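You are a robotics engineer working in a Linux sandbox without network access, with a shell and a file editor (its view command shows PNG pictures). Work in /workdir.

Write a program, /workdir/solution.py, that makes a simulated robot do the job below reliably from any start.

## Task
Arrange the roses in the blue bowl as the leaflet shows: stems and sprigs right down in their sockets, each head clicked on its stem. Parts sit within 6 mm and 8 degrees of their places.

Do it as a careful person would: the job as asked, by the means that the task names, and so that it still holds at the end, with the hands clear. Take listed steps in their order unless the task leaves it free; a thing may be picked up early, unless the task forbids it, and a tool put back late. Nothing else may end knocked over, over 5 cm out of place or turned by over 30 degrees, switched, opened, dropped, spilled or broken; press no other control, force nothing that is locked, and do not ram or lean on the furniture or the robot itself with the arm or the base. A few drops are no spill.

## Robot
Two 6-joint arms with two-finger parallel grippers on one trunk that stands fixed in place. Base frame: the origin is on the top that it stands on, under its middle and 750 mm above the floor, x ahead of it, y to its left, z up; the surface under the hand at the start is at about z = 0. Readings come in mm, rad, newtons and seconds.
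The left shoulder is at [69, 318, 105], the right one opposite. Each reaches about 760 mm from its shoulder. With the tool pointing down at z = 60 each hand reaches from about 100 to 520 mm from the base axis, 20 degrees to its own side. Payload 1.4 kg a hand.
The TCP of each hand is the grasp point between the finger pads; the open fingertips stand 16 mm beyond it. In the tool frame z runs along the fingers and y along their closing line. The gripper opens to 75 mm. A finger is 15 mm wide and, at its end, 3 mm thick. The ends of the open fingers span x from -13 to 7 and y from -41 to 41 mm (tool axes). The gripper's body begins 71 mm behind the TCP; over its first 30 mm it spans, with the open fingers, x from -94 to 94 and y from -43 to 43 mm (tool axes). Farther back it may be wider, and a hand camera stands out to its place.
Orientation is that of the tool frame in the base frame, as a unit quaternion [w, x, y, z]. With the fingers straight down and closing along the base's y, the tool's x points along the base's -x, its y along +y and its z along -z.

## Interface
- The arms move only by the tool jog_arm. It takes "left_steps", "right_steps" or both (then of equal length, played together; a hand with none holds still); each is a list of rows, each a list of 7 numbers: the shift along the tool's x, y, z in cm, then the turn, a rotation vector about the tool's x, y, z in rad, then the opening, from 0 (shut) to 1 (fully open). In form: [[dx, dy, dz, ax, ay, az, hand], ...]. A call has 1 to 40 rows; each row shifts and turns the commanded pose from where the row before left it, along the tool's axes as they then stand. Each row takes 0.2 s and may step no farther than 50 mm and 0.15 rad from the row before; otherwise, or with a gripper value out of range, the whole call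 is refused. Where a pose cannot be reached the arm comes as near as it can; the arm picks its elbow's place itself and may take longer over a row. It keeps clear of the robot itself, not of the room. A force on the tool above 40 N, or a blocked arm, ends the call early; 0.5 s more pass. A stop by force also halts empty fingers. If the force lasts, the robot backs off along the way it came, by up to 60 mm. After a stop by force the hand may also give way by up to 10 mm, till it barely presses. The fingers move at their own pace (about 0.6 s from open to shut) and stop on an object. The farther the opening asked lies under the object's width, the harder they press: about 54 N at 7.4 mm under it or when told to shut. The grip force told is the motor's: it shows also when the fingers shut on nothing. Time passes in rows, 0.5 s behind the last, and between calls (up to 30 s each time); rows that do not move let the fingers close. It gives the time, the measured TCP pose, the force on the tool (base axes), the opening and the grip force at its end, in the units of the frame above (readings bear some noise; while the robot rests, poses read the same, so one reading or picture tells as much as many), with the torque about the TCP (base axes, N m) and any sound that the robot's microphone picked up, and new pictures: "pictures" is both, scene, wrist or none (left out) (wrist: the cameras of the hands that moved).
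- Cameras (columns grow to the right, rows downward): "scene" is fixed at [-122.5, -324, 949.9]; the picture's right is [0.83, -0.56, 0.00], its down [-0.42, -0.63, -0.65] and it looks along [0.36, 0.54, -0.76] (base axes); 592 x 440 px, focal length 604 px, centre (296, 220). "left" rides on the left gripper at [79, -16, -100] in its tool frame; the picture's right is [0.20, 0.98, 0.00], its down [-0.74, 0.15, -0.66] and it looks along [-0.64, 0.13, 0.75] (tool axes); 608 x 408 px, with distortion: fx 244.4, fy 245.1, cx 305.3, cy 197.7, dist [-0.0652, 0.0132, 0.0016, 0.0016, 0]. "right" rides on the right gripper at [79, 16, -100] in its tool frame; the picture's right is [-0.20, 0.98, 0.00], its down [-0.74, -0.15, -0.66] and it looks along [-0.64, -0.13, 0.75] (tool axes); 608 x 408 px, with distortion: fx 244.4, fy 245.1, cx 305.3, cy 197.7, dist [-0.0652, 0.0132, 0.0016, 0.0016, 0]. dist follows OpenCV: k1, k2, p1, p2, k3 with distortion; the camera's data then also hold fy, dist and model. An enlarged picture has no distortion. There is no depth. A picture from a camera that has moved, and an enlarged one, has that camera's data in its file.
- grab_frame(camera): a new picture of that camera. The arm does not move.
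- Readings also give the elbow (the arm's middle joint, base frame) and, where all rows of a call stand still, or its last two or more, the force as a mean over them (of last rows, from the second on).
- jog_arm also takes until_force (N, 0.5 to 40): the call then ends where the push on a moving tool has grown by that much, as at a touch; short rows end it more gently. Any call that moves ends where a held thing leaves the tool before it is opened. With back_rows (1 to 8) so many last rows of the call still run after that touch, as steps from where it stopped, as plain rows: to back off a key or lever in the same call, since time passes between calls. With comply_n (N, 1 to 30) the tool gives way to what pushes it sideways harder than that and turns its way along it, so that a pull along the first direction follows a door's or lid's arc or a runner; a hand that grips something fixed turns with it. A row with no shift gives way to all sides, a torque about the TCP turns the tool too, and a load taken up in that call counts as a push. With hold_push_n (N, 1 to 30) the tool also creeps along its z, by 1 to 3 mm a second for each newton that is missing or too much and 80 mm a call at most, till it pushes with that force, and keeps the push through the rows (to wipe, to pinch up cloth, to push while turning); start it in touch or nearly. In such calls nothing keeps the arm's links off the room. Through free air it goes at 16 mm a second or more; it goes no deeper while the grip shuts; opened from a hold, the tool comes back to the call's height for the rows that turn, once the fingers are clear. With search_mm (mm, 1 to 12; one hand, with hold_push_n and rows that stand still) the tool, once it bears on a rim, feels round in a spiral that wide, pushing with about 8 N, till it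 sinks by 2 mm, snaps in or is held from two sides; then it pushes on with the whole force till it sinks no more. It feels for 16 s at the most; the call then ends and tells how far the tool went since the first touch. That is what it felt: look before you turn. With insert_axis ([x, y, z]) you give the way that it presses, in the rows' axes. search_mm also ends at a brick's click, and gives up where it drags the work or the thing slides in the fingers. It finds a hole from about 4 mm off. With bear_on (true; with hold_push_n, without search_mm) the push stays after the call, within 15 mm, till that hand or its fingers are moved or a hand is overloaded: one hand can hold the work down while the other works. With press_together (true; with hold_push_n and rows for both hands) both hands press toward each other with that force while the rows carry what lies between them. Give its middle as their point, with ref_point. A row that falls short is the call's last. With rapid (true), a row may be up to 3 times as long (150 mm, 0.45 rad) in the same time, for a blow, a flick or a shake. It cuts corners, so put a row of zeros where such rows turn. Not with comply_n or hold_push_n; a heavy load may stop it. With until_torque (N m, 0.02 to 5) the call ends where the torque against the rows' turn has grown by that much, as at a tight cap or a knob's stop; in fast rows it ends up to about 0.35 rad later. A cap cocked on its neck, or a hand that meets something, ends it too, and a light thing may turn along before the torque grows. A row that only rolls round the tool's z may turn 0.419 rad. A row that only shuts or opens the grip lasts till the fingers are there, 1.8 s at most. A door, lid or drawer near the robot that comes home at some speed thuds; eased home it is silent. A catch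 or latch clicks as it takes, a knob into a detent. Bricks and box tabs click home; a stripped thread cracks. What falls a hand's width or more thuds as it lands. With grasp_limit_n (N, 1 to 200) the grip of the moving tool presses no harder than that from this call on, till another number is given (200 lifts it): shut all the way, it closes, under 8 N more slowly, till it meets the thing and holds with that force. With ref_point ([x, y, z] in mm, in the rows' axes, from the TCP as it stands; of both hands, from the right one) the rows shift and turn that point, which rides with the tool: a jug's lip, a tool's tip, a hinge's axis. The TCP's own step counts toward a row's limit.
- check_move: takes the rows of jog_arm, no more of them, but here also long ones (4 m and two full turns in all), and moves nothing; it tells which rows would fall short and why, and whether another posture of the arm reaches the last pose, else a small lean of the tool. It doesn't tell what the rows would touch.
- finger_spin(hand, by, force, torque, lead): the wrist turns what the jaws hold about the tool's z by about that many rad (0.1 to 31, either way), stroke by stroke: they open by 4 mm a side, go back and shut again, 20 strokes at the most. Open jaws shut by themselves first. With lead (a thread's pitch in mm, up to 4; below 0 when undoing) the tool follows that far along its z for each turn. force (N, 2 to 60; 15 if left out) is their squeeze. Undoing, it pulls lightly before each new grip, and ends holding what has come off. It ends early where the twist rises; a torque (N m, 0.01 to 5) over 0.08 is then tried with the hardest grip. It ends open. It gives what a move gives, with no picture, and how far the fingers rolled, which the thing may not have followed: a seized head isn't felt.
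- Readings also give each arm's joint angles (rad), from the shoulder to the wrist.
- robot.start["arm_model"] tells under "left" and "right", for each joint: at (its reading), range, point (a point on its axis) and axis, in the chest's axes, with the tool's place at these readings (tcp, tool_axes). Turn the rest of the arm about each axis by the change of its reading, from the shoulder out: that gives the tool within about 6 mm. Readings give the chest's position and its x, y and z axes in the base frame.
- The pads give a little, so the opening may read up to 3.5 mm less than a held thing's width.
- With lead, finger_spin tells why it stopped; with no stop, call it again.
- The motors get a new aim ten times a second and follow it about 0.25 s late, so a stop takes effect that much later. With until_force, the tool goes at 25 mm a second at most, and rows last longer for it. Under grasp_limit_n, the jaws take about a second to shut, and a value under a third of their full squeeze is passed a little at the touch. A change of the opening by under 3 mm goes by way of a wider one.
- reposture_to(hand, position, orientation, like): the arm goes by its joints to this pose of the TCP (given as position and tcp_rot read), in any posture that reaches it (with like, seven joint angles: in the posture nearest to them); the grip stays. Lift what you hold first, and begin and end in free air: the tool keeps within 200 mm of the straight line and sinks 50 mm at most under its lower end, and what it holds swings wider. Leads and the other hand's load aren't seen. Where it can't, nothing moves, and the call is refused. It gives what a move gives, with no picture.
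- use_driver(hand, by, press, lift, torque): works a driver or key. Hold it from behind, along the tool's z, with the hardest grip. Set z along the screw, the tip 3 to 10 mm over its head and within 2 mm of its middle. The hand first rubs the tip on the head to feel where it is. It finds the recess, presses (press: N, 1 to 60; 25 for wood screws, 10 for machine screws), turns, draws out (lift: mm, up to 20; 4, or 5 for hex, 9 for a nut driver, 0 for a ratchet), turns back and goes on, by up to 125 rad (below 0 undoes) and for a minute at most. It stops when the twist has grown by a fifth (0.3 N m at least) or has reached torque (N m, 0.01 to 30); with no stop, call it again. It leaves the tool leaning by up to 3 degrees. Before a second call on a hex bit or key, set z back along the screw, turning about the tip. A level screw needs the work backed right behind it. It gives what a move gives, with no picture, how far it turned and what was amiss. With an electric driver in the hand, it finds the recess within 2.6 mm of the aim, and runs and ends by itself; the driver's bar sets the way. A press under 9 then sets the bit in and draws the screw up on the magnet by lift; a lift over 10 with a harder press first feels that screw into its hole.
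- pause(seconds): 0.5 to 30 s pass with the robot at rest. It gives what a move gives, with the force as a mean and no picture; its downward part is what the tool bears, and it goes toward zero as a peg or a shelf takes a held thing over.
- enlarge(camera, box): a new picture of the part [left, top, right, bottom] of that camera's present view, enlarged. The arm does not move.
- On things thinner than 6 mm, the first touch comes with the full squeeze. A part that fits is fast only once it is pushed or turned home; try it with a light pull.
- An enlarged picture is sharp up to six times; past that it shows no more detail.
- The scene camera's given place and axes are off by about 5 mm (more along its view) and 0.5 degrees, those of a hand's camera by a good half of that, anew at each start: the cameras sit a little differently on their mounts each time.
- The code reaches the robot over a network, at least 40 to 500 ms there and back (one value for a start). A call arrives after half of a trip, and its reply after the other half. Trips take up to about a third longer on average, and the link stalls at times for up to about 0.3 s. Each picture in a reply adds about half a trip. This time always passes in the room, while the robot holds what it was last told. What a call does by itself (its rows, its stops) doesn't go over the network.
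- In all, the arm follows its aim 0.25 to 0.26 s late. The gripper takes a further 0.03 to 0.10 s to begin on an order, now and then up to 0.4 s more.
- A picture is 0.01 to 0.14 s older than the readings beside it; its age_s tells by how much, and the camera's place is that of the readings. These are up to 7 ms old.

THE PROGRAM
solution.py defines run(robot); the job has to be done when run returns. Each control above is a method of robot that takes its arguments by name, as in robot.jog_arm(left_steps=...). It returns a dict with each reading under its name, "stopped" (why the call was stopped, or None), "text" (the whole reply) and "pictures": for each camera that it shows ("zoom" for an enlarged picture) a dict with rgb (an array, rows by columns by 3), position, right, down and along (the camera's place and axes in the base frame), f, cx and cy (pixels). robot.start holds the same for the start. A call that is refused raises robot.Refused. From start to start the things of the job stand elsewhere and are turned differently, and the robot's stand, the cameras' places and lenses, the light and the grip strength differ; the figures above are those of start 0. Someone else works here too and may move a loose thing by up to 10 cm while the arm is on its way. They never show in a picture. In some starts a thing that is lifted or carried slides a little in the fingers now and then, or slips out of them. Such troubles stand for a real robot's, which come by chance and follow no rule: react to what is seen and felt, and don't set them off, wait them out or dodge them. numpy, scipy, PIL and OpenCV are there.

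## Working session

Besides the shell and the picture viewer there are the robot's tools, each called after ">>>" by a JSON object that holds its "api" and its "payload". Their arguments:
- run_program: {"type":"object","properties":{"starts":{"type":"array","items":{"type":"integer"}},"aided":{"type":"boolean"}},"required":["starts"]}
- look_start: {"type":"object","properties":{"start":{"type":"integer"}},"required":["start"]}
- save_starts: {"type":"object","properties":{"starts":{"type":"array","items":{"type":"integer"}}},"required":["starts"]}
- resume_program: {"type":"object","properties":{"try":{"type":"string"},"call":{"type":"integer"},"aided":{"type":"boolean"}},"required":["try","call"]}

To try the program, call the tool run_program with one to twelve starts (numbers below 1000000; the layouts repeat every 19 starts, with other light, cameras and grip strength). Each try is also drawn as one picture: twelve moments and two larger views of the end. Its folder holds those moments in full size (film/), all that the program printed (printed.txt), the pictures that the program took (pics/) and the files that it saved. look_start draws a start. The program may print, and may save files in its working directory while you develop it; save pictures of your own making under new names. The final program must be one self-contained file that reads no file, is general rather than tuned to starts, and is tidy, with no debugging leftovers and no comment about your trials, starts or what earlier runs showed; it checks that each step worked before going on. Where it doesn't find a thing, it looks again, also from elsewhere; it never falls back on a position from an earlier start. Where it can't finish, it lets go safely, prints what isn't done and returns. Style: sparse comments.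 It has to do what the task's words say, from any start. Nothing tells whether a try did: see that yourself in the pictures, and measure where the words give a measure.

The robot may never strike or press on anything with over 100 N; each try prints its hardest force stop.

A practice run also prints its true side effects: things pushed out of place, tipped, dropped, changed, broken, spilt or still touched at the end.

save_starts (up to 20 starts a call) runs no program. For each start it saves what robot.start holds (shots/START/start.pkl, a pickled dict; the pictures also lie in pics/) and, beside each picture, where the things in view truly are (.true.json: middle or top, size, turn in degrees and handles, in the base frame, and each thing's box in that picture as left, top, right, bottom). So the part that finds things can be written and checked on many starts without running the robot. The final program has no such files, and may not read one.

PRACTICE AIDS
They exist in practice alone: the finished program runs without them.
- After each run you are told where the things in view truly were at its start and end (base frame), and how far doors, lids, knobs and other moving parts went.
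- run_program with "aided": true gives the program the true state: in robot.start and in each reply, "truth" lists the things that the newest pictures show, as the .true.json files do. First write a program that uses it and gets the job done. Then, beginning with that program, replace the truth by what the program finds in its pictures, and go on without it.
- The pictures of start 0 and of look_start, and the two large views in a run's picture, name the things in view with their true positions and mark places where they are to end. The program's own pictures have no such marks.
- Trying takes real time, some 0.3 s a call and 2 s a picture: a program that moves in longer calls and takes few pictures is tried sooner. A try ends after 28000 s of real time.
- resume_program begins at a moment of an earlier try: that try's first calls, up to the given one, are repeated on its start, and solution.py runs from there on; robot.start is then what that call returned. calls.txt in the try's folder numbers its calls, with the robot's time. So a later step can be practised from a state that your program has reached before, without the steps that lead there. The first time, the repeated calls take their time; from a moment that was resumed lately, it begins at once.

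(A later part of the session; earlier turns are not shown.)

```bash
cd /workdir && cat src/e_find.py
```

```text
# ---------------------------------------------------------------- finding parts

PETALS = np.array([(12, 6), (17, 13), (26, 24), (33, 21), (38, 16), (43, 9)], float)
HEAD_COLOURS = {RED: 'crimson', WHITE: 'pale'}
RESTING = {STEM: 0., SPRIG: .13, RED: .53, WHITE: .53}  # the rise of a lying part's axis


def best_line(score, line, pivot, spread, tilt):
    """The line near this one with the highest score(points at the pivot, axes), by a random search that narrows."""
    random = np.random.default_rng(0)
    middles, axes = line.at(pivot)[None], line.axis[None]
    for width in .65 ** np.arange(7):
        parents = random.integers(len(middles), size=300)
        middles = np.r_[middles, middles[parents] + random.normal(0, width, (300, 3)) * spread]
        axes = np.r_[axes, unit(axes[parents] + random.normal(0, width, (300, 3)) * tilt)]
        scores = score(middles, axes)
        keep = np.argsort(-scores)[:20]
        middles, axes = middles[keep], axes[keep]
    return scores.max(), Line(middles[0] - pivot * axes[0], axes[0])


def match_head(views, part, spread, tilt):
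    """The line near the part's on which a head's outline and neck best match the views, with a score up to 1."""
    s, r = PETALS.T - [[part.kind.grip], [0]]
    sights = [unit(part.spot - view.eye) for view in views]
    rings = [heading(np.arange(20) * np.pi / 10)[:, :2] @ normals(sight) for sight in sights]
    seen = [view.sees(part.spot + 23 * ring) for view, ring in zip(views, rings)]

    def score(middles, axes):
        total = np.zeros(len(axes))
        for view, sight, ring, shown in zip(views, sights, rings, seen):
            if shown.sum() > 4:
                out, image = ring[shown], getattr(view, HEAD_COLOURS[part.kind])
                a = (axes @ out.T)[..., None]
                k = np.argmax(s * a + r * np.sqrt(1 - a * a), -1)[..., None]
                rim = middles[:, None] + s[k] * axes[:, None] + r[k] * unit(out - a * axes[:, None])
                total += sum(-np.sign(d) * view.sample(image, view.pixel(rim + d * out)).sum(1) for d in (-4.5, -1.5, 1.5, 4.5)) / 2
                bare = np.clip((axes @ sight + .6) * 5, 0, 1) * shown.mean()
                total += 4 * bare * (view.sample(view.green, view.pixel(middles - (part.kind.grip - 6) * axes)) - .25)
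        return total / max(np.sum(seen), 12) - .3 * abs(axes[:, 2] - RESTING[part.kind]) * (tilt > 0)

    return best_line(score, part.line, part.kind.grip, spread, tilt)


class Survey:
    """Views that vote on what is at a point. Pixels that a known thing explains do not count."""

    def __init__(self, views, solids, known, middle):
        self.views, self.middle = views, middle
        low, high = (20, middle[1] - 340, 2), (middle[0] + 220, middle[1] + 270, 140)
        self.ranges = [view.open_range(np.concatenate([view.screens, solids])) for view in views]
        self.grid = np.stack(np.meshgrid(*(np.arange(a, b, 3, np.float32) for a, b in zip(low, high)), indexing='ij'), -1)
        self.explain(known)

    def explain(self, capsules):
        for view, reach in zip(self.views, self.ranges):
            reach[np.isfinite(view.open_range(widened(capsules, 4)))] = 0

    def poll(self, points, colour):
        flat = np.float32(points).reshape(-1, 3)
        votes, count = np.zeros((2, len(flat)), np.float32)
        for view, reach in zip(self.views, self.ranges):
            c = (flat - np.float32(view.eye)) @ np.float32(view.pose[:3, :3])
            u, v = np.rint(c[:, :2] * (view.f / np.maximum(c[:, 2:], 1)) + np.float32(view.centre)).astype(np.int32).T
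            k = np.flatnonzero((u >= 0) & (v >= 0) & (u < view.size[0]) & (v < view.size[1]))
            k = k[np.einsum('ij,ij->i', c[k], c[k]) < reach[v[k], u[k]] ** 2]
            votes[k] += getattr(view, colour)[v[k], u[k]]
            count[k] += 1
        return (votes / np.maximum(count + .3, 3)).reshape(points.shape[:-1])

    def heads(self, kind, most):
        plane = self.grid[:, :, 0] * [1, 1, 0] + 32 * UP
        votes = self.poll(plane, HEAD_COLOURS[kind]) ** 2
        blobs = cv2.GaussianBlur(votes, (0, 0), 4) - .7 * cv2.GaussianBlur(votes, (0, 0), 10)
        peaks = (blobs == maximum_filter(blobs, 15)) & (blobs > .1)
        found = []
        for spot in plane[peaks][np.argsort(-blobs[peaks])[:most + 2]]:
            part = Part(kind, Line(spot - kind.grip * UP, UP))
            standing, line = match_head(self.views, part, vec(5, 5, 3), 0)
            lying, other = match_head(self.views, Part(kind, line), 4, 1.5)
            LOG('head', kind.name, spot, standing, line.foot, lying, other.axis)  #dev
            found.append((lying, other) if lying > standing + .05 and other.axis[2] < .75 else (standing, line))
        return [Part(kind, line) for score, line in sorted(found, key=lambda f: -f[0])[:most] if score > .25]

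    def rods(self, most):
        points, found = self.grid.reshape(-1, 3), []
        votes, alive = np.zeros(len(points), np.float32), np.arange(len(points))
        directions, steps = sphere(700)[:350], np.arange(-32, 33, 4.)
        for _ in range(most + 7):
            votes[alive] = self.poll(points[alive], 'stalk')
            alive = alive[votes[alive] > .3]
            volume = votes.reshape(self.grid.shape[:3])
            seeds = alive[votes[alive] > .55]
            if len(found) == most or not len(seeds):
                break
            seeds = points[seeds[::len(seeds) // 400 + 1]]
            index = (seeds[:, None, None] + directions[:, None] * steps[:, None] - points[0]) / 3
            runs = map_coordinates(volume, np.moveaxis(index, -1, 0), order=0).mean(2)
            i, j = np.unravel_index(runs.argmax(), runs.shape)
            if runs[i, j] < .5:
                break
            score, part = self.rod_along(Line(seeds[i], directions[j]))
            LOG('rod', runs[i, j], score, part.kind.name, part.line.foot, part.line.axis)  #dev
            twin = any(other.line.gap(part.line.at(vec(35, 85))).max() < 14 and norm(other.spot - part.spot) < 90 for other in found)
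            borne = part.bottom < 35 or norm((part.line.at(60) - self.middle)[:2]) < 120
            if score > .4 and borne and not twin:
                found.append(part)
                self.explain(part.capsules())
            gone = capsule_gaps(points[alive], capsule(*Line(seeds[i], directions[j]).at(vec(-70, 70)), 9)[None])[:, 0] < 0
            votes[alive[gone]], alive = 0, alive[~gone]
        return found

    def rod_along(self, line):
        """The stem or sprig that best matches the votes along a line, with a score up to 1."""
        def votes(middles, axes):
            return self.poll(middles[:, None] + axes[:, None] * np.arange(-35, 36, 5.)[:, None], 'stalk').mean(1)

        _, line = best_line(votes, line, 0, 2, .08)
        feet = [(foot, way) for foot in np.arange(-130, 131, 2.) for way in (1, -1)]
        if line.axis[2] > .96:
            foot = line.at((73 - line.foot[2]) / line.axis[2]) - (73 - BOARD_Z) * UP
            line, feet = best_line(votes, Line(foot, UP), 65, vec(2, 2, 0), 0)[1], [(0, 1)]
        t = np.arange(-280, 281, 2.)
        ring = line.at(t)[:, None] + 10 * heading(np.arange(8) * np.pi / 4)[:, :2] @ normals(line.axis)
        core, skin, bloom = self.poll(line.at(t), 'stalk'), self.poll(ring, 'stalk').mean(1), self.poll(ring, 'bloom').mean(1)
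        tries = []
        for foot, way in feet:
            def mean(values, a, b):
                return values[abs((t - foot) * way - (a + b) / 2) <= (b - a) / 2].mean()

            score = mean(core, 24, 84) - mean(skin, 30, 70) + .25 * (mean(core, 2, 20) - mean(core, -20, -4) - mean(core, 126, 142))
            score += min(0, line.at(vec(foot, foot + 120 * way))[:, 2].min() + 3) / 30
            bushy = mean(bloom, 96, 116) - mean(bloom, 30, 70)
            found = Line(line.at(foot), way * line.axis)
            tries += [(score + .3 * mean(core, 102, 120) - .3 * bushy, Part(STEM, found)), (score + .1 + .5 * bushy, Part(SPRIG, found))]
        return max(tries, key=lambda t: t[0])


# ---------------------------------------------------------------- measuring parts

def sight_foot(view, part, reach):
    """Marks for the lower end of a held part."""
    line, radius = part.line, part.kind.radius
    if part.kind in HEADS:
        marks = trace_rod(view, line, radius, (1, 7), reach, swing=.2)
        marks = [(s, side, offset, .3) for s, side, offset, _ in marks]
    else:
        marks = trace_rod(view, line, radius, (5, 60), reach)
    return marks and marks + end_mark(view, line, aligned(view, line, marks), 0, -1, reach + 2, radius)


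def sight_stem(view, line):
    """Marks for the upper end of a stem in its socket."""
    marks = trace_rod(view, line, STEM.radius, (78, 111), 7, swing=.1)
    return marks and marks + end_mark(view, line, aligned(view, line, marks), STEM.length, 1, 4, 0, width=.5)


def facing(sides):
    """The sine of the widest angle between the directions in which views have measured."""
    return max((norm(np.cross(a, b)) for a in sides for b in sides), default=0)


def sight_loose(view, part):
    """A loose part's line, corrected by a close view, or None if it is not there."""
    line, kind = part.line, part.kind
    if kind in HEADS:
        score, line = match_head([view], part, vec(5, 5, 0), 0)
        LOG('sight', score, line.foot - part.line.foot)  #dev
        return line if score > .2 and norm(line.foot - part.line.foot) < 14 else None
    marks = trace_rod(view, line, kind.radius, (30, 108 if kind is STEM else 80), 10, swing=.08 if part.upright else .25)
    if not marks:
        return None
    line = aligned(view, line, marks)
    LOG('sight', line.at(kind.grip) - part.spot)  #dev
    return Line(line.at(kind.grip) - kind.grip * part.line.axis, part.line.axis) if part.upright else line


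def peg_first(view, line):
    """Whether the line of a stem starts at its thin peg instead of its foot; None if the view does not tell."""
    ends = [rod_end(view, line, s, way, 12, width=.5) for s, way in ((0, -1), (STEM.length, 1))]
    if None in ends:
        return None
    side = unit(np.cross(line.axis, view.eye - line.foot))
    widths = [view.sample(view.green, view.pixel(line.at(end + way * vec(*s))[:, None] + np.outer(np.arange(-4.5, 4.6, .25), side))).mean()
              for end, way in zip(ends, (1, -1)) for s in ((3, 4.5, 6), (13, 16, 19))]
    taper = widths[0] / (widths[1] + .01) - widths[2] / (widths[3] + .01)
    LOG('peg', ends, widths, taper)  #dev
    return taper < 0 if abs(taper) > .12 else None
```

```bash
cd /workdir && sed -n 1,330p src/f_job.py
```

```text
# ---------------------------------------------------------------- the job

Plan = namedtuple('Plan', 'score arm part pose width way')
STEPS = ((STEM, (0, 1, 2)), (STEM, (3, 4, 5)), (SPRIG, (6, 7, 8)), (RED, (0, 1, 2)), (WHITE, (3, 4, 5)))
SLOTS = [(kind, index) for kind, indices in STEPS for index in indices]
# where a survey looks, from the bowl (x, y toward the arm's side, z), and from where (turn, elevation)
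SURVEY = (((0, 0, 85), 0, 50), ((0, 0, 85), 35, 40), ((0, 0, 85), -35, 40), ((140, 70, 30), 0, 75), ((140, -70, 30), 0, 65), ((-130, 0, 30), 0, 65))
INSPECTION = (((0, 0, 130), 25, 30), ((0, 0, 130), -25, 45))
UPRIGHT_TILTS = (12, 20, 28, 36, 44, 52, 60)
LYING_TILTS = (-105, -90, -75, -60, -44, 28, 36, 44, 52, 60, 70, 80, 90, 105)
BOARD = np.array([[-100, -180], [195, 165]])
FINGERTIPS = np.array([[-13, 0, 16], [7, 0, 16]])
RISE, HOVER = 60, 22


class Job:
    def __init__(self, robot):
        self.robot = robot
        self.arms = left, right = Arm(robot, 'left'), Arm(robot, 'right')
        left.mate, right.mate = right, left
        self.scene = picture_pose(robot.start['pictures']['scene'])
        self.loose, self.placed, self.holders, self.misses, self.gains = [], {}, [], [], {}
        self.bowl = self.box = None
        self.floor, self.attempts = 165, Counter()
        self.random = np.random.default_rng(0)

    # -------- what stands where

    @property
    def middle(self):
        return apply(self.bowl, BOWL_MIDDLE)

    @property
    def carrier(self):
        return next((arm for arm in self.arms if arm.held), None)

    def seat(self, slot):
        """The line from where a part's foot enters its seat."""
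        kind, index = slot
        return self.placed[STEM, index].line.slid(STEM.length) if kind in HEADS else SOCKETS[index].line.moved(self.bowl)

    def seated(self, slot):
        return Part(slot[0], self.seat(slot).slid(-slot[0].depth))

    def bowl_body(self):
        ring = apply(self.bowl, heading(np.arange(13) * np.pi / 6) * 48 + 66 * UP)
        return np.array([capsule(a, b, 15) for a, b in zip(ring, ring[1:])] + [capsule(self.middle - 60 * UP, self.middle - 58 * UP, 54)])

    def part_capsules(self, without=()):
        return [p.capsules() for p in self.loose + list(self.placed.values()) if p not in without]

    def parts_in(self, slot):
        return [part for (_, index), part in self.placed.items() if index == slot[1]]

    def obstacles(self, without=()):
        return [self.bowl_body(), moved_capsules(self.bowl, TUBES), *self.holders, *self.part_capsules(without)]

    def room(self, arm, without=(), mate=True, floor=None):
        """The room of an arm, with the other arm where it is or, without mate, parked."""
        capsules = self.obstacles(without)
        if mate and arm.mate.held:
            capsules.append(arm.mate.carried.capsules())
        room = Room(capsules, self.box, self.floor if floor is None else floor)
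        room.add_arm(arm.mate, None if mate else self.parked(arm.mate))
        return room

    # -------- moving

    def travel(self, arm, goal, insist=True):
        """Goes to the goal by a free way; if need be, the other arm is sent off first."""
        for _ in range(3):
            way = self.room(arm).route(arm, goal, self.random)
            if way is not None and arm.follow(way):
                return True
            if insist and not arm.mate.held:
                self.park(arm.mate)
            elif way is None:
                break
        if insist:
            raise Trouble('no free way for the %s arm' % arm.name)
        return False

    def parked(self, arm):
        away = np.sign(arm.pivots[0, 1])
        return np.r_[away * (1.2 if away * self.middle[1] > 0 else .2), PARKED]

    def park(self, arm):
        return norm(arm.q - self.parked(arm)) < .15 or self.travel(arm, self.parked(arm), False)

    def make_way(self, arm, joints):
        """Sends the other arm off if it stands near these joint angles."""
        if Room([arm.mate.body()], self.box, -1000).clearance(arm, np.array(joints), 75, arm.held).min() < 30:
            self.park(arm.mate)

    # -------- looking

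    def look(self, arm, point=None, radius=None, without=(), tag=''):
        """An enlarged picture round a point, or a whole one, from an arm's camera or else the scene camera."""
        name, pose = (arm.name, arm.camera) if arm else ('scene', self.scene)
        lens = self.robot.start['pictures'][name]
        size = vec(*lens['rgb'].shape[1::-1])
        at, half = size / 2, size / 2
        if point is not None:
            c = apply(inverse(pose), point)
            K = np.array([[lens['f'], 0, lens['cx']], [0, lens.get('fy', lens['f']), lens['cy']], [0, 0, 1]], float)
            half = size * np.clip(lens['f'] * radius / max(c[2], 1) / size[1], 1 / 12, 1 / 2)
            at = cv2.projectPoints(c[None], np.zeros(3), np.zeros(3), K, np.array(lens.get('dist', np.zeros(5)), float))[0].ravel()
            at = np.clip(at, half, size - half)
        picture = self.robot.enlarge(camera=name, box=np.r_[at - half, at + half].tolist())['pictures']['zoom']
        view = View(picture, pose, self.gains.get(arm, 1.))
        view.arm = arm
        held = [a.carried.capsules() for a in self.arms if a.held and a.held not in without]
        bodies = np.concatenate([MAST] + [a.body() for a in self.arms])
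        view.bodies = np.concatenate([bodies[capsule_gaps(view.eye, bodies) > 8], *held])
        self.screen([view], without)
        SAVE(self, view, tag)  #dev
        return view

    def screen(self, views, without=()):
        for view in views:
            view.screens = np.concatenate([view.bodies, *self.part_capsules(without)])

    def fix(self, view, rough=0):
        """Registers a view on the bowl and calibrates its camera by that."""
        before = view.pose
        if rough:
            swing_to_bowl(view, self.bowl, rough)
        covariance = register(view, self.bowl, *(((4, 3, 2, 1.5, 1), (20, 8)) if rough else ((3, 2, 1),)))
        moved = norm(apply(view.pose @ inverse(before), self.middle) - self.middle)
        LOG('fix', view.arm and view.arm.name, rough, covariance is not None, moved) if covariance is None or moved > 3 else 0  #dev
        if covariance is None or (view.arm and len(view.arm.fixes) > 4 and moved > 14):
            view.pose = before
            return False
        if view.arm:
            view.arm.learn(view.pose, self.middle, covariance)
        else:
            self.scene = view.pose
        if view.arm not in self.gains:
            self.gains[view.arm] = white_balance(view, self.bowl)
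        return True

    def face(self, arm, target, turn, elevation, distance=290):
        """Brings the arm's camera to look at the target, turned by that much from the arm's own side."""
        own = rot(UP * turn * DEG) @ unit((arm.pivots[0] - target) * [1, 1, 0])
        wanted = target + distance * (own * np.cos(elevation * DEG) + UP * np.sin(elevation * DEG))
        _, q = viewpoint(arm, target, self.room(arm), lambda eyes: -norm(eyes - wanted, axis=1) / 120, True)
        return q is not None and self.travel(arm, q, False)

    def spot_bowl(self, arm):
        """Searches one camera's picture for the bowl. The first find sets the frame that all is measured in."""
        for spot in blue_spots(self.look(arm)):
            view = self.look(arm, spot, 100, tag='bowl')
            start, bowl = view.pose, place_bowl(view, spot)
            view.screens = view.screens[view.screens[:, 6] > 25]
            if register(view, bowl, (4, 3, 2, 1.5, 1), (5, 2)) is not None:
                turn = rotvec((start @ inverse(view.pose) @ bowl)[:3, :3])[2]
                if self.bowl is not None:
                    old = rotvec(self.bowl[:3, :3])[2]
                    seen = frame(rot(UP * turn), bowl[:3, 3])
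                    new = frame(rot(UP * (old + (turn - old + 60 * DEG) % (120 * DEG) - 60 * DEG)), bowl[:3, 3])
                    for part in self.placed.values():
                        part.line = part.line.moved(new @ inverse(self.bowl))
                    self.bowl = new
                else:
                    self.bowl = seen = frame(rot(UP * turn), bowl[:3, 3])
                    self.box = self.middle[:2] + [[-400, -230], [200, 210]]
                if arm is None:
                    self.scene = seen @ inverse(bowl) @ view.pose
                    self.gains[None] = white_balance(view, bowl)
                LOG('bowl', bowl[:3, 3], turn / DEG)  #dev
                return True
        return False

    def find_bowl(self):
        if self.bowl is not None:
            for arm in self.arms:
                self.park(arm)
            view = self.look(None, self.middle, 100, tag='bowl')
            if register(view, self.bowl) is not None and norm(apply(view.pose @ inverse(self.scene), self.middle) - self.middle) < 2.5:
                return
        if self.spot_bowl(None):
            return
        for arm in self.arms:
            if self.bowl is None:
                arm.follow([np.r_[-.3 * np.sign(arm.pivots[0, 1]), FOLDED]])
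            if (self.bowl is None or self.face(arm, self.middle, 0, 45, 350)) and self.spot_bowl(arm):
                return
        raise Trouble('the bowl is not to be seen')

    def survey(self, outlooks=SURVEY):
        """Looks over the table from many sides, calibrating the arms on the way, and takes stock of the parts."""
        self.find_bowl()
        self.loose, self.floor, shots = [], 165, []
        for arm in self.arms:
            arm.opening = 75
        for arm in self.arms:
            for offset, turn, elevation in outlooks:
                target = self.bowl[:3, 3] + offset * vec(1, np.sign(arm.pivots[0, 1]), 1)
                if self.face(arm, target, turn + self.random.uniform(-15, 15), elevation):
                    if arm.shows(arm.pose, self.middle):
                        radius, rough = ((110, 45), (80, 18), (80, 9))[min(len(arm.fixes), 2)]
                        self.fix(self.look(arm, self.middle, radius, tag='cal'), rough)
                    shots.append((self.look(arm, tag='wide'), arm.q))
            self.park(arm)
        if min(len(arm.fixes) for arm in self.arms) < 2:
            raise Trouble('a hand camera does not find the bowl')
        for view, q in shots:
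            view.pose = view.arm.true_pose(q) @ view.arm.true_mount()
        views = [view for view, _ in shots]
        views += [self.look(None, self.bowl[:3, 3] + spot, r, tag='wide') for spot, r in ((vec(70, 0, 30), 200), (-110 * EX, 280))]
        self.audit(views)
        if len(self.placed) < len(SLOTS):
            self.take_stock(views)

    def stands(self, slot, views):
        """Whether the views show a part in the slot; None if they do not tell."""
        part = self.placed.get(slot) or self.seated(slot)
        self.screen(views, self.parts_in(slot))
        if part.kind in HEADS:
            views = [view for view in views if view.sees(part.spot + 15 * sphere(12)).mean() > .4]
            score = match_head(views, part, 2.5, 0)[0] if views else None
            LOG('stands', slot[0].name, slot[1], len(views), score) if slot in self.placed or score and score > .1 else 0  #dev
            return score and bool(score > .27)
        views = [view for view in views if view.sees(part.line.at(np.linspace(36, 84, 9))).mean() > .7]
        shown = [bool(trace_rod(view, part.line, part.kind.radius, (36, 84), 4, swing=.1)) for view in views]
        LOG('stands', slot[0].name, slot[1], sum(shown), len(shown)) if slot in self.placed or sum(shown) > 1 else 0  #dev
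        return bool(np.mean(shown) > .45) if len(shown) > 1 else None

    def audit(self, views):
        """Corrects the list of the filled slots. A stem that bears its head needs no look."""
        for slot in reversed(SLOTS):
            kind, index = slot
            if (STEM, index) in self.placed if kind in HEADS else len(self.parts_in(slot)) < 2:
                filled = self.stands(slot, views)
                if filled and slot not in self.placed:
                    self.placed[slot] = self.seated(slot)
                elif filled is False:
                    self.placed.pop(slot, None)
        self.screen(views)

    def take_stock(self, views):
        known = np.concatenate([moved_capsules(self.bowl, TUBES), *self.part_capsules()])
        survey = Survey(views, self.bowl_body(), known, self.middle)
        spare = min(len(self.misses), 2)

        def missing(*kinds):
            count = sum(slot[0] in kinds and slot not in self.placed for slot in SLOTS)
            return count and count + spare

        self.loose = survey.rods(missing(STEM, SPRIG)) + [part for kind in HEADS for part in survey.heads(kind, missing(kind))]
        self.holders += [capsule(p.line.foot, p.line.at(2 if p.kind in HEADS else 15), 9)[None] for p in self.loose if p.line.axis[2] > .99]
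        spots = np.array([p.line.at(s)[:2] for p in self.loose for s in (0, p.kind.length)] + [self.middle[:2] + 150, self.middle[:2] - 100])
        self.box = np.array([spots.min(0) - 120, np.minimum(spots.max(0) + [40, 60], [self.middle[0] + 225, np.inf])])
        self.floor = BOARD_Z
        STOCK(self)  #dev

    # -------- planning

    def places(self, arm, slot, held):
        """Tool poses that hold the part right down on its seat, and how good they are."""
        kind, seat = slot[0], self.seat(slot)
        poses = holding(held, seat.slid(-kind.depth))
        room = self.room(arm, self.parts_in(slot), mate=False)
        if norm(held.at(kind.grip)) > 25:
            return poses, np.zeros(len(poses))
        score = room.rate(arm, poses, np.outer([0, 20, kind.retreat], seat.axis), kind.width + 10)
        good = score > 0
        if good.any():
            near = frame(p=seat.axis * (kind.depth + 8)) @ poses[good]
            sight = self.openness((near @ arm.true_mount())[:, :3, 3], slot) * arm.shows(near, seat.at(-4))
            score[good] *= .35 + .65 * sight
        return poses, score

    def openness(self, eyes, slot, extra=np.zeros((0, 7))):
        kind, index = slot
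        points = self.seat(slot).at(vec(-22, -12, -2, 9, 13) if kind in HEADS else vec(3, 10, 20, 32, 45))
        parts = [p.capsules() for key, p in self.placed.items() if key[1] != index]
        tubes = moved_capsules(self.bowl, np.delete(TUBES, index, 0))
        greens = np.concatenate([tubes[-3:], *parts, *[p.capsules() for p in self.loose]])
        return openness(eyes, points, widened(np.concatenate([tubes, extra, *parts]), 6), widened(greens[greens[:, 6] < 20], 5))

    def grasps(self, part):
        """The best grasp of a part for each arm and each tilt of the fingers, with scores up to 1."""
        kind, way = part.kind, part.line.axis if part.upright else UP
        trust = .2 ** sum(norm(miss - part.spot) < 20 for miss in self.misses)
        holds = [(kind.grip, kind.width, tilt) for tilt in (UPRIGHT_TILTS if part.upright else LYING_TILTS)]
        if not part.upright and kind not in HEADS:
            holds += [(s, 2 * kind.radius, tilt) for s in (62, 35) for tilt in (-105, -90, -75, 75, 90, 105)]
        for arm in self.arms:
            room = self.room(arm, [part], False, BOARD_Z if part.upright else min(BOARD_Z, part.bottom - 8))
            for s, width, tilt in holds:
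                poses = hand_poses(part.line, s, tilt * DEG)
                if not part.upright:
                    poses = poses[(abs(poses[:, 2, 1]) < (.6 if kind in HEADS else .1)) & (poses[:, 2, 2] < (-.92 if width < 10 else -.6))]
                    poses[:, 2, 3] += np.maximum(part.bottom - apply(poses, FINGERTIPS)[..., 2].min(1), 0)
                scores = room.rate(arm, poses, np.outer([0, RISE / 2, RISE], way), min(width + 24, 75)) if len(poses) else [0]
                if max(scores) > 0:
                    tilt = abs(tilt - (44 if kind in HEADS else 34)) if s == kind.grip else 100 + abs(abs(tilt) - 90) + 62 - s
                    liking = np.exp(-tilt / 45 - norm(arm.pivots[0] - self.middle) / 800)
                    yield Plan(min(max(scores) / 10, 1) * liking * trust, arm, part, poses[np.argmax(scores)], width, way)

    def promise(self, arm, slot):
        """Less than 1 where the arm has tried before, or where the other arm stands too near to watch."""
        distance = norm((self.seat(slot).foot - arm.mate.pivots[0])[:2])
        return np.clip((distance - 170) / 80, .15, 1) * .5 ** self.attempts[arm, slot]

    def prospects(self, parts, slots):
        """For each part and slot, the best grasp; one that does not suit the slot scores next to nothing."""
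        best, fits = {}, {}
        for part in parts:
            for plan in self.grasps(part):
                held = part.line.moved(inverse(plan.pose))
                for slot in slots:
                    key = plan.arm, slot, *np.rint(held.foot)
                    if key not in fits:
                        fits[key] = max(self.places(plan.arm, slot, held)[1].max() / 20 * self.promise(plan.arm, slot), 1e-7)
                    if (part, slot) not in best or plan.score * fits[key] > best[part, slot].score:
                        best[part, slot] = plan._replace(score=plan.score * fits[key])
        return best

    def choose(self, kind, slots):
        """The next grasp and its slot, chosen so that the other slots can still be filled when the bowl is fuller."""
        parts, placed = [part for part in self.loose if part.kind is kind], self.placed
        now = self.prospects(parts, slots)
        if not now:
            raise Trouble('no %s is %s' % (kind.name, 'within reach' if parts else 'to be seen'))
        self.placed = {**placed, **{slot: self.seated(slot) for slot in slots}}
        later = {pair: plan.score for pair, plan in self.prospects(parts * (len(slots) > 1), slots).items()}
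```

```bash
cd /workdir && sed -n 330,643p src/f_job.py
```

```text
        later = {pair: plan.score for pair, plan in self.prospects(parts * (len(slots) > 1), slots).items()}
        self.placed = placed

        def worth(pair):
            others, rest = [p for p in parts if p is not pair[0]], [s for s in slots if s != pair[1]]
            orders = permutations(others, min(len(others), len(rest)))
            outlook = max(np.prod([later.get(p, 0) + .002 for p in zip(order, rest)]) for order in orders)
            return now[pair].score * outlook * .85 ** slots.index(pair[1])

        pair = max(now, key=worth)
        return now[pair], pair[1]

    # -------- picking

    def fetch(self, kind, slots):
        """Takes a part of this kind, and gives the slot that it is meant for."""
        for _ in range(3):
            plan, slot = self.choose(kind, slots)
            LOG('plan', kind.name, plan.part.line.foot, plan.score, plan.arm.name, angle(plan.pose[:3, 2], -plan.part.line.axis) / DEG, slot[1])  #dev
            self.make_way(plan.arm, plan.arm.joints_for(np.array([plan.pose, screw(RISE * plan.way) @ plan.pose])))
            if self.grasp(plan):
                self.loose.remove(plan.part)
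                plan.arm.back_out()
                return slot
        raise Trouble('the ends of the %s cannot be told apart' % kind.name)

    def grasp(self, plan):
        """Takes the part after a close look. Gives False if that shows a stem to lie the other way round."""
        arm, part, kind = plan.arm, plan.part, plan.part.kind
        arm.opening = min(plan.width + 24, 75)
        self.travel(arm, arm.joints_for(screw(RISE * plan.way) @ plan.pose))
        view = self.look(arm, part.line.at(kind.length * .55), 45 if kind in HEADS else 65 if part.upright else 85, [part], tag='pre')
        line = sight_loose(view, part)
        if line is None:
            self.misses.append(part.spot)
            raise Trouble('the %s is not where it was' % kind.name)
        if kind is STEM and not part.upright and peg_first(view, line):
            part.line = Line(line.at(kind.length), -line.axis)
            return False
        pose = screw(line.at(kind.grip) - part.spot, turn_onto(part.line.axis, line.axis), part.spot) @ plan.pose
        part.line = line
        arm.approach(pose, not part.upright and kind not in HEADS)
        arm.grip(0)
        LOG('grip', arm.width)  #dev
        if not plan.width * .55 < arm.width < plan.width + 5:
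            self.misses.append(part.spot)
            raise Trouble('the fingers missed the %s' % kind.name)
        arm.held = Part(kind, line.moved(inverse(arm.pose)), .06 if line.axis[2] > .99 else .15)
        arm.way_out = arm.joints_for(screw(RISE * plan.way) @ arm.pose)
        return True

    def free_places(self, kind, room):
        """Ways in which a part could rest on the board, clear of all else."""
        parts = []
        for turn in self.random.uniform(0, 2 * np.pi, 2000):
            rise = 1 if kind in HEADS and self.random.random() < .5 else RESTING[kind]
            axis = heading(turn) * np.sqrt(1 - rise ** 2) + rise * UP
            part = Part(kind, Line(np.r_[self.middle[:2] + self.random.uniform(*BOARD), 0] - axis * kind.length / 2, axis))
            part.line = part.line.moved(screw((BOARD_Z - part.bottom) * UP))
            centres, radii = beads(part.capsules())
            spots = centres[:, :2] - self.middle[:2]
            if (spots > BOARD[0]).all() and (spots < BOARD[1]).all() and (capsule_gaps(centres, room.capsules).min(1) - radii).min() > 12:
                parts.append(part)
        return parts[:150]

    def put_down(self, arm, slots=()):
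        """Lays the held part on a free spot of the board, from where it can be taken to one of the slots."""
        kind, room, opening = arm.held.kind, self.room(arm, mate=False, floor=BOARD_Z - 6), min(arm.width + 16, 75)
        for drop, part in product((0, 16, 32, 55), self.free_places(kind, room)):
            poses = frame(p=drop * UP) @ holding(arm.held.line, part.line)
            scores = room.rate(arm, poses, np.outer([0, RISE], UP), opening)
            if scores.max() > 0 and (not slots or any(plan.score > .003 for plan in self.prospects([part], slots).values())):
                pose = poses[scores.argmax()]
                LOG('put down', part.line, drop, scores.max())  #dev
                self.make_way(arm, arm.joints_for(pose[None]))
                self.travel(arm, arm.joints_for(screw(RISE * UP) @ pose))
                arm.approach(pose, True)
                arm.grip(opening)
                arm.held = None
                self.loose.append(part)
                return arm.back_out()
        raise Trouble('there is no place to lay the %s down' % kind.name)

    # -------- placing

    def watch(self, arm, slot, pose, sides):
        """Joint angles from which the other hand's camera sees the seat from a new side, and how good that is."""
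        kind, seat = slot[0], self.seat(slot)
        room = Room(self.obstacles(), self.box)
        for height in (0, kind.retreat):
            room.add_arm(arm, arm.joints_for(screw(seat.axis * height) @ pose), kind.width + 10)
        hand = widened(arm.body(arm.joints_for(screw(seat.axis * (kind.depth + 8)) @ pose), kind.width), -4)

        def quality(eyes):
            sight = unit(eyes - seat.foot)
            apart = norm(np.cross(unit(np.cross(seat.axis, sight))[:, None], np.array(sides)), axis=2).min(1)
            level = 1 - np.clip(abs(sight @ seat.axis - (0 if kind in HEADS else .25)) - .2, 0, 1) * 2
            return 4 * self.openness(eyes, slot, hand) * np.minimum(apart / .85, 1) * np.maximum(level, 0)

        return viewpoint(arm.mate, seat.foot, room, quality)

    def stage(self, arm, slot):
        """Brings the held part over its seat, with the other hand watching."""
        kind, seat = slot[0], self.seat(slot)
        poses, scores = self.places(arm, slot, arm.held.line)
        scores = scores * self.random.uniform(.8, 1, len(scores))
        best, least = (-np.inf, None, poses[scores.argmax()]), scores.max() * .4
        while scores.max() > least and best[0] < 3.2:
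            k = scores.argmax()
            own = unit(np.cross(seat.axis, (poses[k] @ arm.true_mount())[:3, 3] - seat.foot))
            best = max(best, (*self.watch(arm, slot, poses[k], [own]), poses[k]), key=lambda option: option[0])
            scores[(k + np.arange(-1, 2)) % len(scores)] = 0
        worth, watcher, pose = best
        LOG('stage', slot[1], arm.name, least / .4, worth)  #dev
        if worth > .8 and self.room(arm.mate).clearance(arm.mate, watcher[None], 75)[0] > 15:
            self.travel(arm.mate, watcher, False)
        self.travel(arm, arm.joints_for(screw(seat.axis * (kind.depth + HOVER)) @ pose))
        arm.way_out = arm.aim
        if worth > .8 and norm(arm.mate.q - watcher) > .08:
            self.travel(arm.mate, watcher, False)

    def sight(self, looker, arm, slot, reach):
        """Marks for the held part and, if it is a head, for its stem, from one camera."""
        stem, seat, part = self.placed.get((STEM, slot[1])), self.seat(slot), arm.carried
        if looker and not looker.shows(looker.pose, seat.at(-4)):
            return [], []
        if stem:
            view = self.look(looker, seat.at(5), 48, [arm.held, stem], tag='aim')
            top = sight_stem(view, stem.line)
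            return (sight_foot(view, part, reach), top) if top else ([], [])
        view = self.look(looker, (seat.at(45) + self.middle) / 2, 68, [arm.held], tag='aim')
        screens, view.screens = view.screens, np.concatenate([view.screens, widened(part.capsules(), 2)])
        if not (self.fix(view) or self.fix(view, 10)):
            return [], []
        view.screens = screens
        return sight_foot(view, arm.carried, reach), []

    def measure(self, arm, slot, reach):
        """Finds the held part over its seat, from as many sides as it takes. Gives the direction left unmeasured, or zero."""
        kind, seat = slot[0], self.seat(slot)
        marks, tops, sides = [], [], []
        tried = [unit(np.cross(seat.axis, arm.mate.camera[:3, 3] - seat.foot))]
        for turn, looker in enumerate((arm, arm.mate, None, arm.mate, arm.mate)):
            if turn > 2:
                worth, q = self.watch(arm, slot, screw(-seat.axis * (kind.depth + 8)) @ arm.pose, sides or tried)
                if worth < .8 or norm(q - looker.q) < .08 or not self.travel(looker, q, False):
                    break
                tried.append(unit(np.cross(seat.axis, looker.camera[:3, 3] - seat.foot)))
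            found, top = self.sight(looker, arm, slot, reach)
            LOG('  sight', turn, [(round(m[0]), round(float(m[2]), 2)) for m in found], [(round(m[0]), round(float(m[2]), 2)) for m in top])  #dev
            if found:
                marks, tops, sides = marks + found, tops + top, sides + [found[0][1]]
            if facing(sides) > .5:
                break
        if not marks:
            raise Trouble('the %s does not show over its seat' % kind.name)
        if tops:
            stem = self.placed[STEM, slot[1]]
            stem.line = bend_line(stem.line, tops, 10, 3, .04, 2)
        arm.held.line = bend_line(arm.carried.line, marks, kind.grip, 3, arm.held.doubt, 3).moved(inverse(arm.pose))
        return np.cross(seat.axis, sides[0]) * (facing(sides) <= .5)

    def align(self, arm, slot, reach, guess):
        """Sets the held part's foot just over its seat, off by the guess in a direction that could not be measured."""
        for attempt in range(6):
            offset = guess * self.measure(arm, slot, 4 if attempt else reach)
            line, seat = arm.carried.line, self.seat(slot)
            miss, slant, height = seat.gap(line.foot - offset), angle(line.axis, seat.axis), (line.foot - seat.foot) @ seat.axis
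            LOG('align', across(line.foot - seat.foot, seat.axis), 'slant %.1f height %.1f' % (slant / DEG, height), arm.held.spot, arm.held.line.axis, offset if offset.any() else '')  #dev
            if miss < 1.2 and slant < 3 * DEG and height < 11 and attempt:
                return seat.foot + offset
            arm.settle(screw(seat.at(7) + offset - line.foot, turn_onto(line.axis, seat.axis), line.foot) @ arm.pose)
            arm.way_out = arm.joints_for(screw(seat.axis * (HOVER - 7)) @ arm.pose)
        raise Trouble('the %s does not come to lie over its seat' % slot[0].name)

    def push(self, arm, seat, depth, step, shake=0.):
        """Commands the held part's foot to that depth in its seat, and gives the depth reached."""
        pose = arm.true_pose(arm.aim)
        path = arm.straight(screw(seat.at(-depth) - arm.held.line.moved(pose).foot) @ pose, step)
        arm.play(path + (arm.wiggle(path[-1], shake) if shake else []))
        reached = (seat.foot - arm.carried.line.foot) @ seat.axis
        LOG('push', depth, 'reached %.1f' % reached, across(arm.carried.line.foot - seat.foot, seat.axis), arm.force, arm.width, arm.heard)  #dev
        return reached

    def insert(self, arm, seat):
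        """Pushes the held part home. The soft arm needs a command well beyond the goal to press."""
        kind, arm.heard = arm.held.kind, ''
        self.push(arm, seat, -3, 2)
        if kind in HEADS:
            for depth, shake in ((8, 0), (13, 0), (18, 0), (18, .7), (24, 0), (30, .7)):
                reached = self.push(arm, seat, depth, 2, shake)
                if 'snap' in arm.heard:
                    return True
                if reached > kind.depth + 7 or shake and reached < 3:
                    break
            return False
        if self.push(arm, seat, 13, 2) < 9 and self.push(arm, seat, 15, 2, .7) < 10:
            return False
        return self.push(arm, seat, kind.depth + 6, 4) > kind.depth - 3 or self.push(arm, seat, kind.depth + 9, 4, .7) > kind.depth - 4

    def release(self, arm, slot):
        seat = self.seat(slot)
        arm.play(arm.straight(arm.pose, 5))
        arm.grip(arm.width + 11)
        arm.held = None
        self.placed[slot] = self.seated(slot)
        arm.way_out = arm.joints_for(screw(seat.axis * slot[0].retreat) @ arm.true_pose(arm.aim))
        arm.back_out()

    def check(self, arm, slot):
        """Looks whether the part has stayed in its seat, and how it leans there."""
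        part = self.placed[slot]
        where = part.line.at(part.kind.length * .6), 66, self.parts_in(slot)
        views = [self.look(looker, *where, tag='done') for looker in (arm, arm.mate)]
        if not (self.stands(slot, views) or self.stands(slot, views + [self.look(None, *where, tag='done')])):
            raise Trouble('the %s does not show in its seat' % part.kind.name)
        if part.kind not in HEADS:
            marks = [sight_stem(v, part.line) if part.kind is STEM else trace_rod(v, part.line, part.kind.radius, (40, 80), 5, swing=.1) for v in views]
            line = bend_line(part.line, sum(marks, []), 10, 1.5, .04, 1)
            LOG('lean', [len(m) for m in marks], line.at(122) - part.line.at(122))  #dev
            part.line = line
        LOG('seated', slot[0].name, slot[1])  #dev

    def place(self, arm, slot, reach):
        self.stage(arm, slot)
        for guess in (0, 2.3, -2.3, 4.6, -4.6):
            if self.insert(arm, Line(self.align(arm, slot, reach, guess), self.seat(slot).axis)):
                self.release(arm, slot)
                return self.check(arm, slot)
            arm.back_out()
        raise Trouble('the %s does not go home' % slot[0].name)

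    # -------- the whole

    def open_slots(self, kind, indices):
        """The slots of a step that can be filled next, the farthest first."""
        slots = [(kind, i) for i in indices if (kind, i) not in self.placed and (kind not in HEADS or (STEM, i) in self.placed)]
        return sorted(slots, key=lambda slot: -min(norm(self.seat(slot).foot - a.pivots[0]) for a in self.arms))

    def advance(self, kind, slots, setbacks):
        """Brings one more part to its place, or lays the held one down for a better grasp."""
        if self.carrier and (self.carrier.held.kind is not kind or setbacks % 4 == 3):
            self.put_down(self.carrier, slots * (self.carrier.held.kind is kind))
        wanted = None if self.carrier else self.fetch(kind, slots)
        arm = self.carrier
        scores = [self.places(arm, slot, arm.held.line)[1].max() * self.promise(arm, slot) * (9 if slot == wanted else 1) for slot in slots]
        slot = slots[np.argmax(scores)] if max(scores) > 0 else wanted
        self.attempts[arm, slot] += 1
        if max(scores) > 0:
            self.place(arm, slot, 9 + 4 * (setbacks % 4))
        else:
            self.put_down(arm, slots)

    def recover(self):
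        """Frees the hands and finds out how things stand."""
        for arm in self.arms:
            arm.play([arm.aim])
            if arm.held and arm.width < arm.held.kind.radius:
                arm.held = None
            if not arm.held and arm.opening == 0:
                arm.grip(arm.width + 20)
            arm.back_out()
        if self.carrier:
            self.find_bowl()
        else:
            self.survey()

    def work(self):
        """Does the steps in their order. A step is given up after too many setbacks in a row."""
        self.find_bowl()
        for arm in self.arms:
            arm.follow([arm.aim - vec(0, .4, 0, 0, 0, 0)])
        setbacks, sure, inspected, step = dict.fromkeys(STEPS, 0), False, False, STEPS[0]
        for _ in range(70):
            try:
                if not sure:
                    self.recover()
                sure = True
                steps = [s for s in STEPS if setbacks[s] < 8 and self.open_slots(*s)]
                if steps:
                    step, inspected, done = steps[0], False, len(self.placed)
                    self.advance(step[0], self.open_slots(*step), setbacks[step])
                    setbacks[step] = 0 if len(self.placed) > done else setbacks[step] + 1
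                elif inspected or self.carrier:
                    return
                else:
                    self.survey(INSPECTION)
                    inspected = True
            except (Trouble, self.robot.Refused) as trouble:
                print(trouble)
                LOG('TROUBLE', trouble)  #dev
                setbacks[step] += 1
                sure = False

    def leave(self):
        for arm in sorted(self.arms, key=lambda arm: bool(arm.held)):
            arm.back_out()
            if arm.held:
                self.put_down(arm)
            self.park(arm)


def run(robot):
    job = Job(robot)
    for stage in (job.work, job.leave):
        try:
            stage()
        except (Trouble, robot.Refused) as trouble:
            print(trouble)
        if job.bowl is None:
            break
    for kind, index in SLOTS:
        if (kind, index) not in job.placed:
            print('Not done: a %s for a %s socket' % (kind.name, SOCKETS[index].colour))
```

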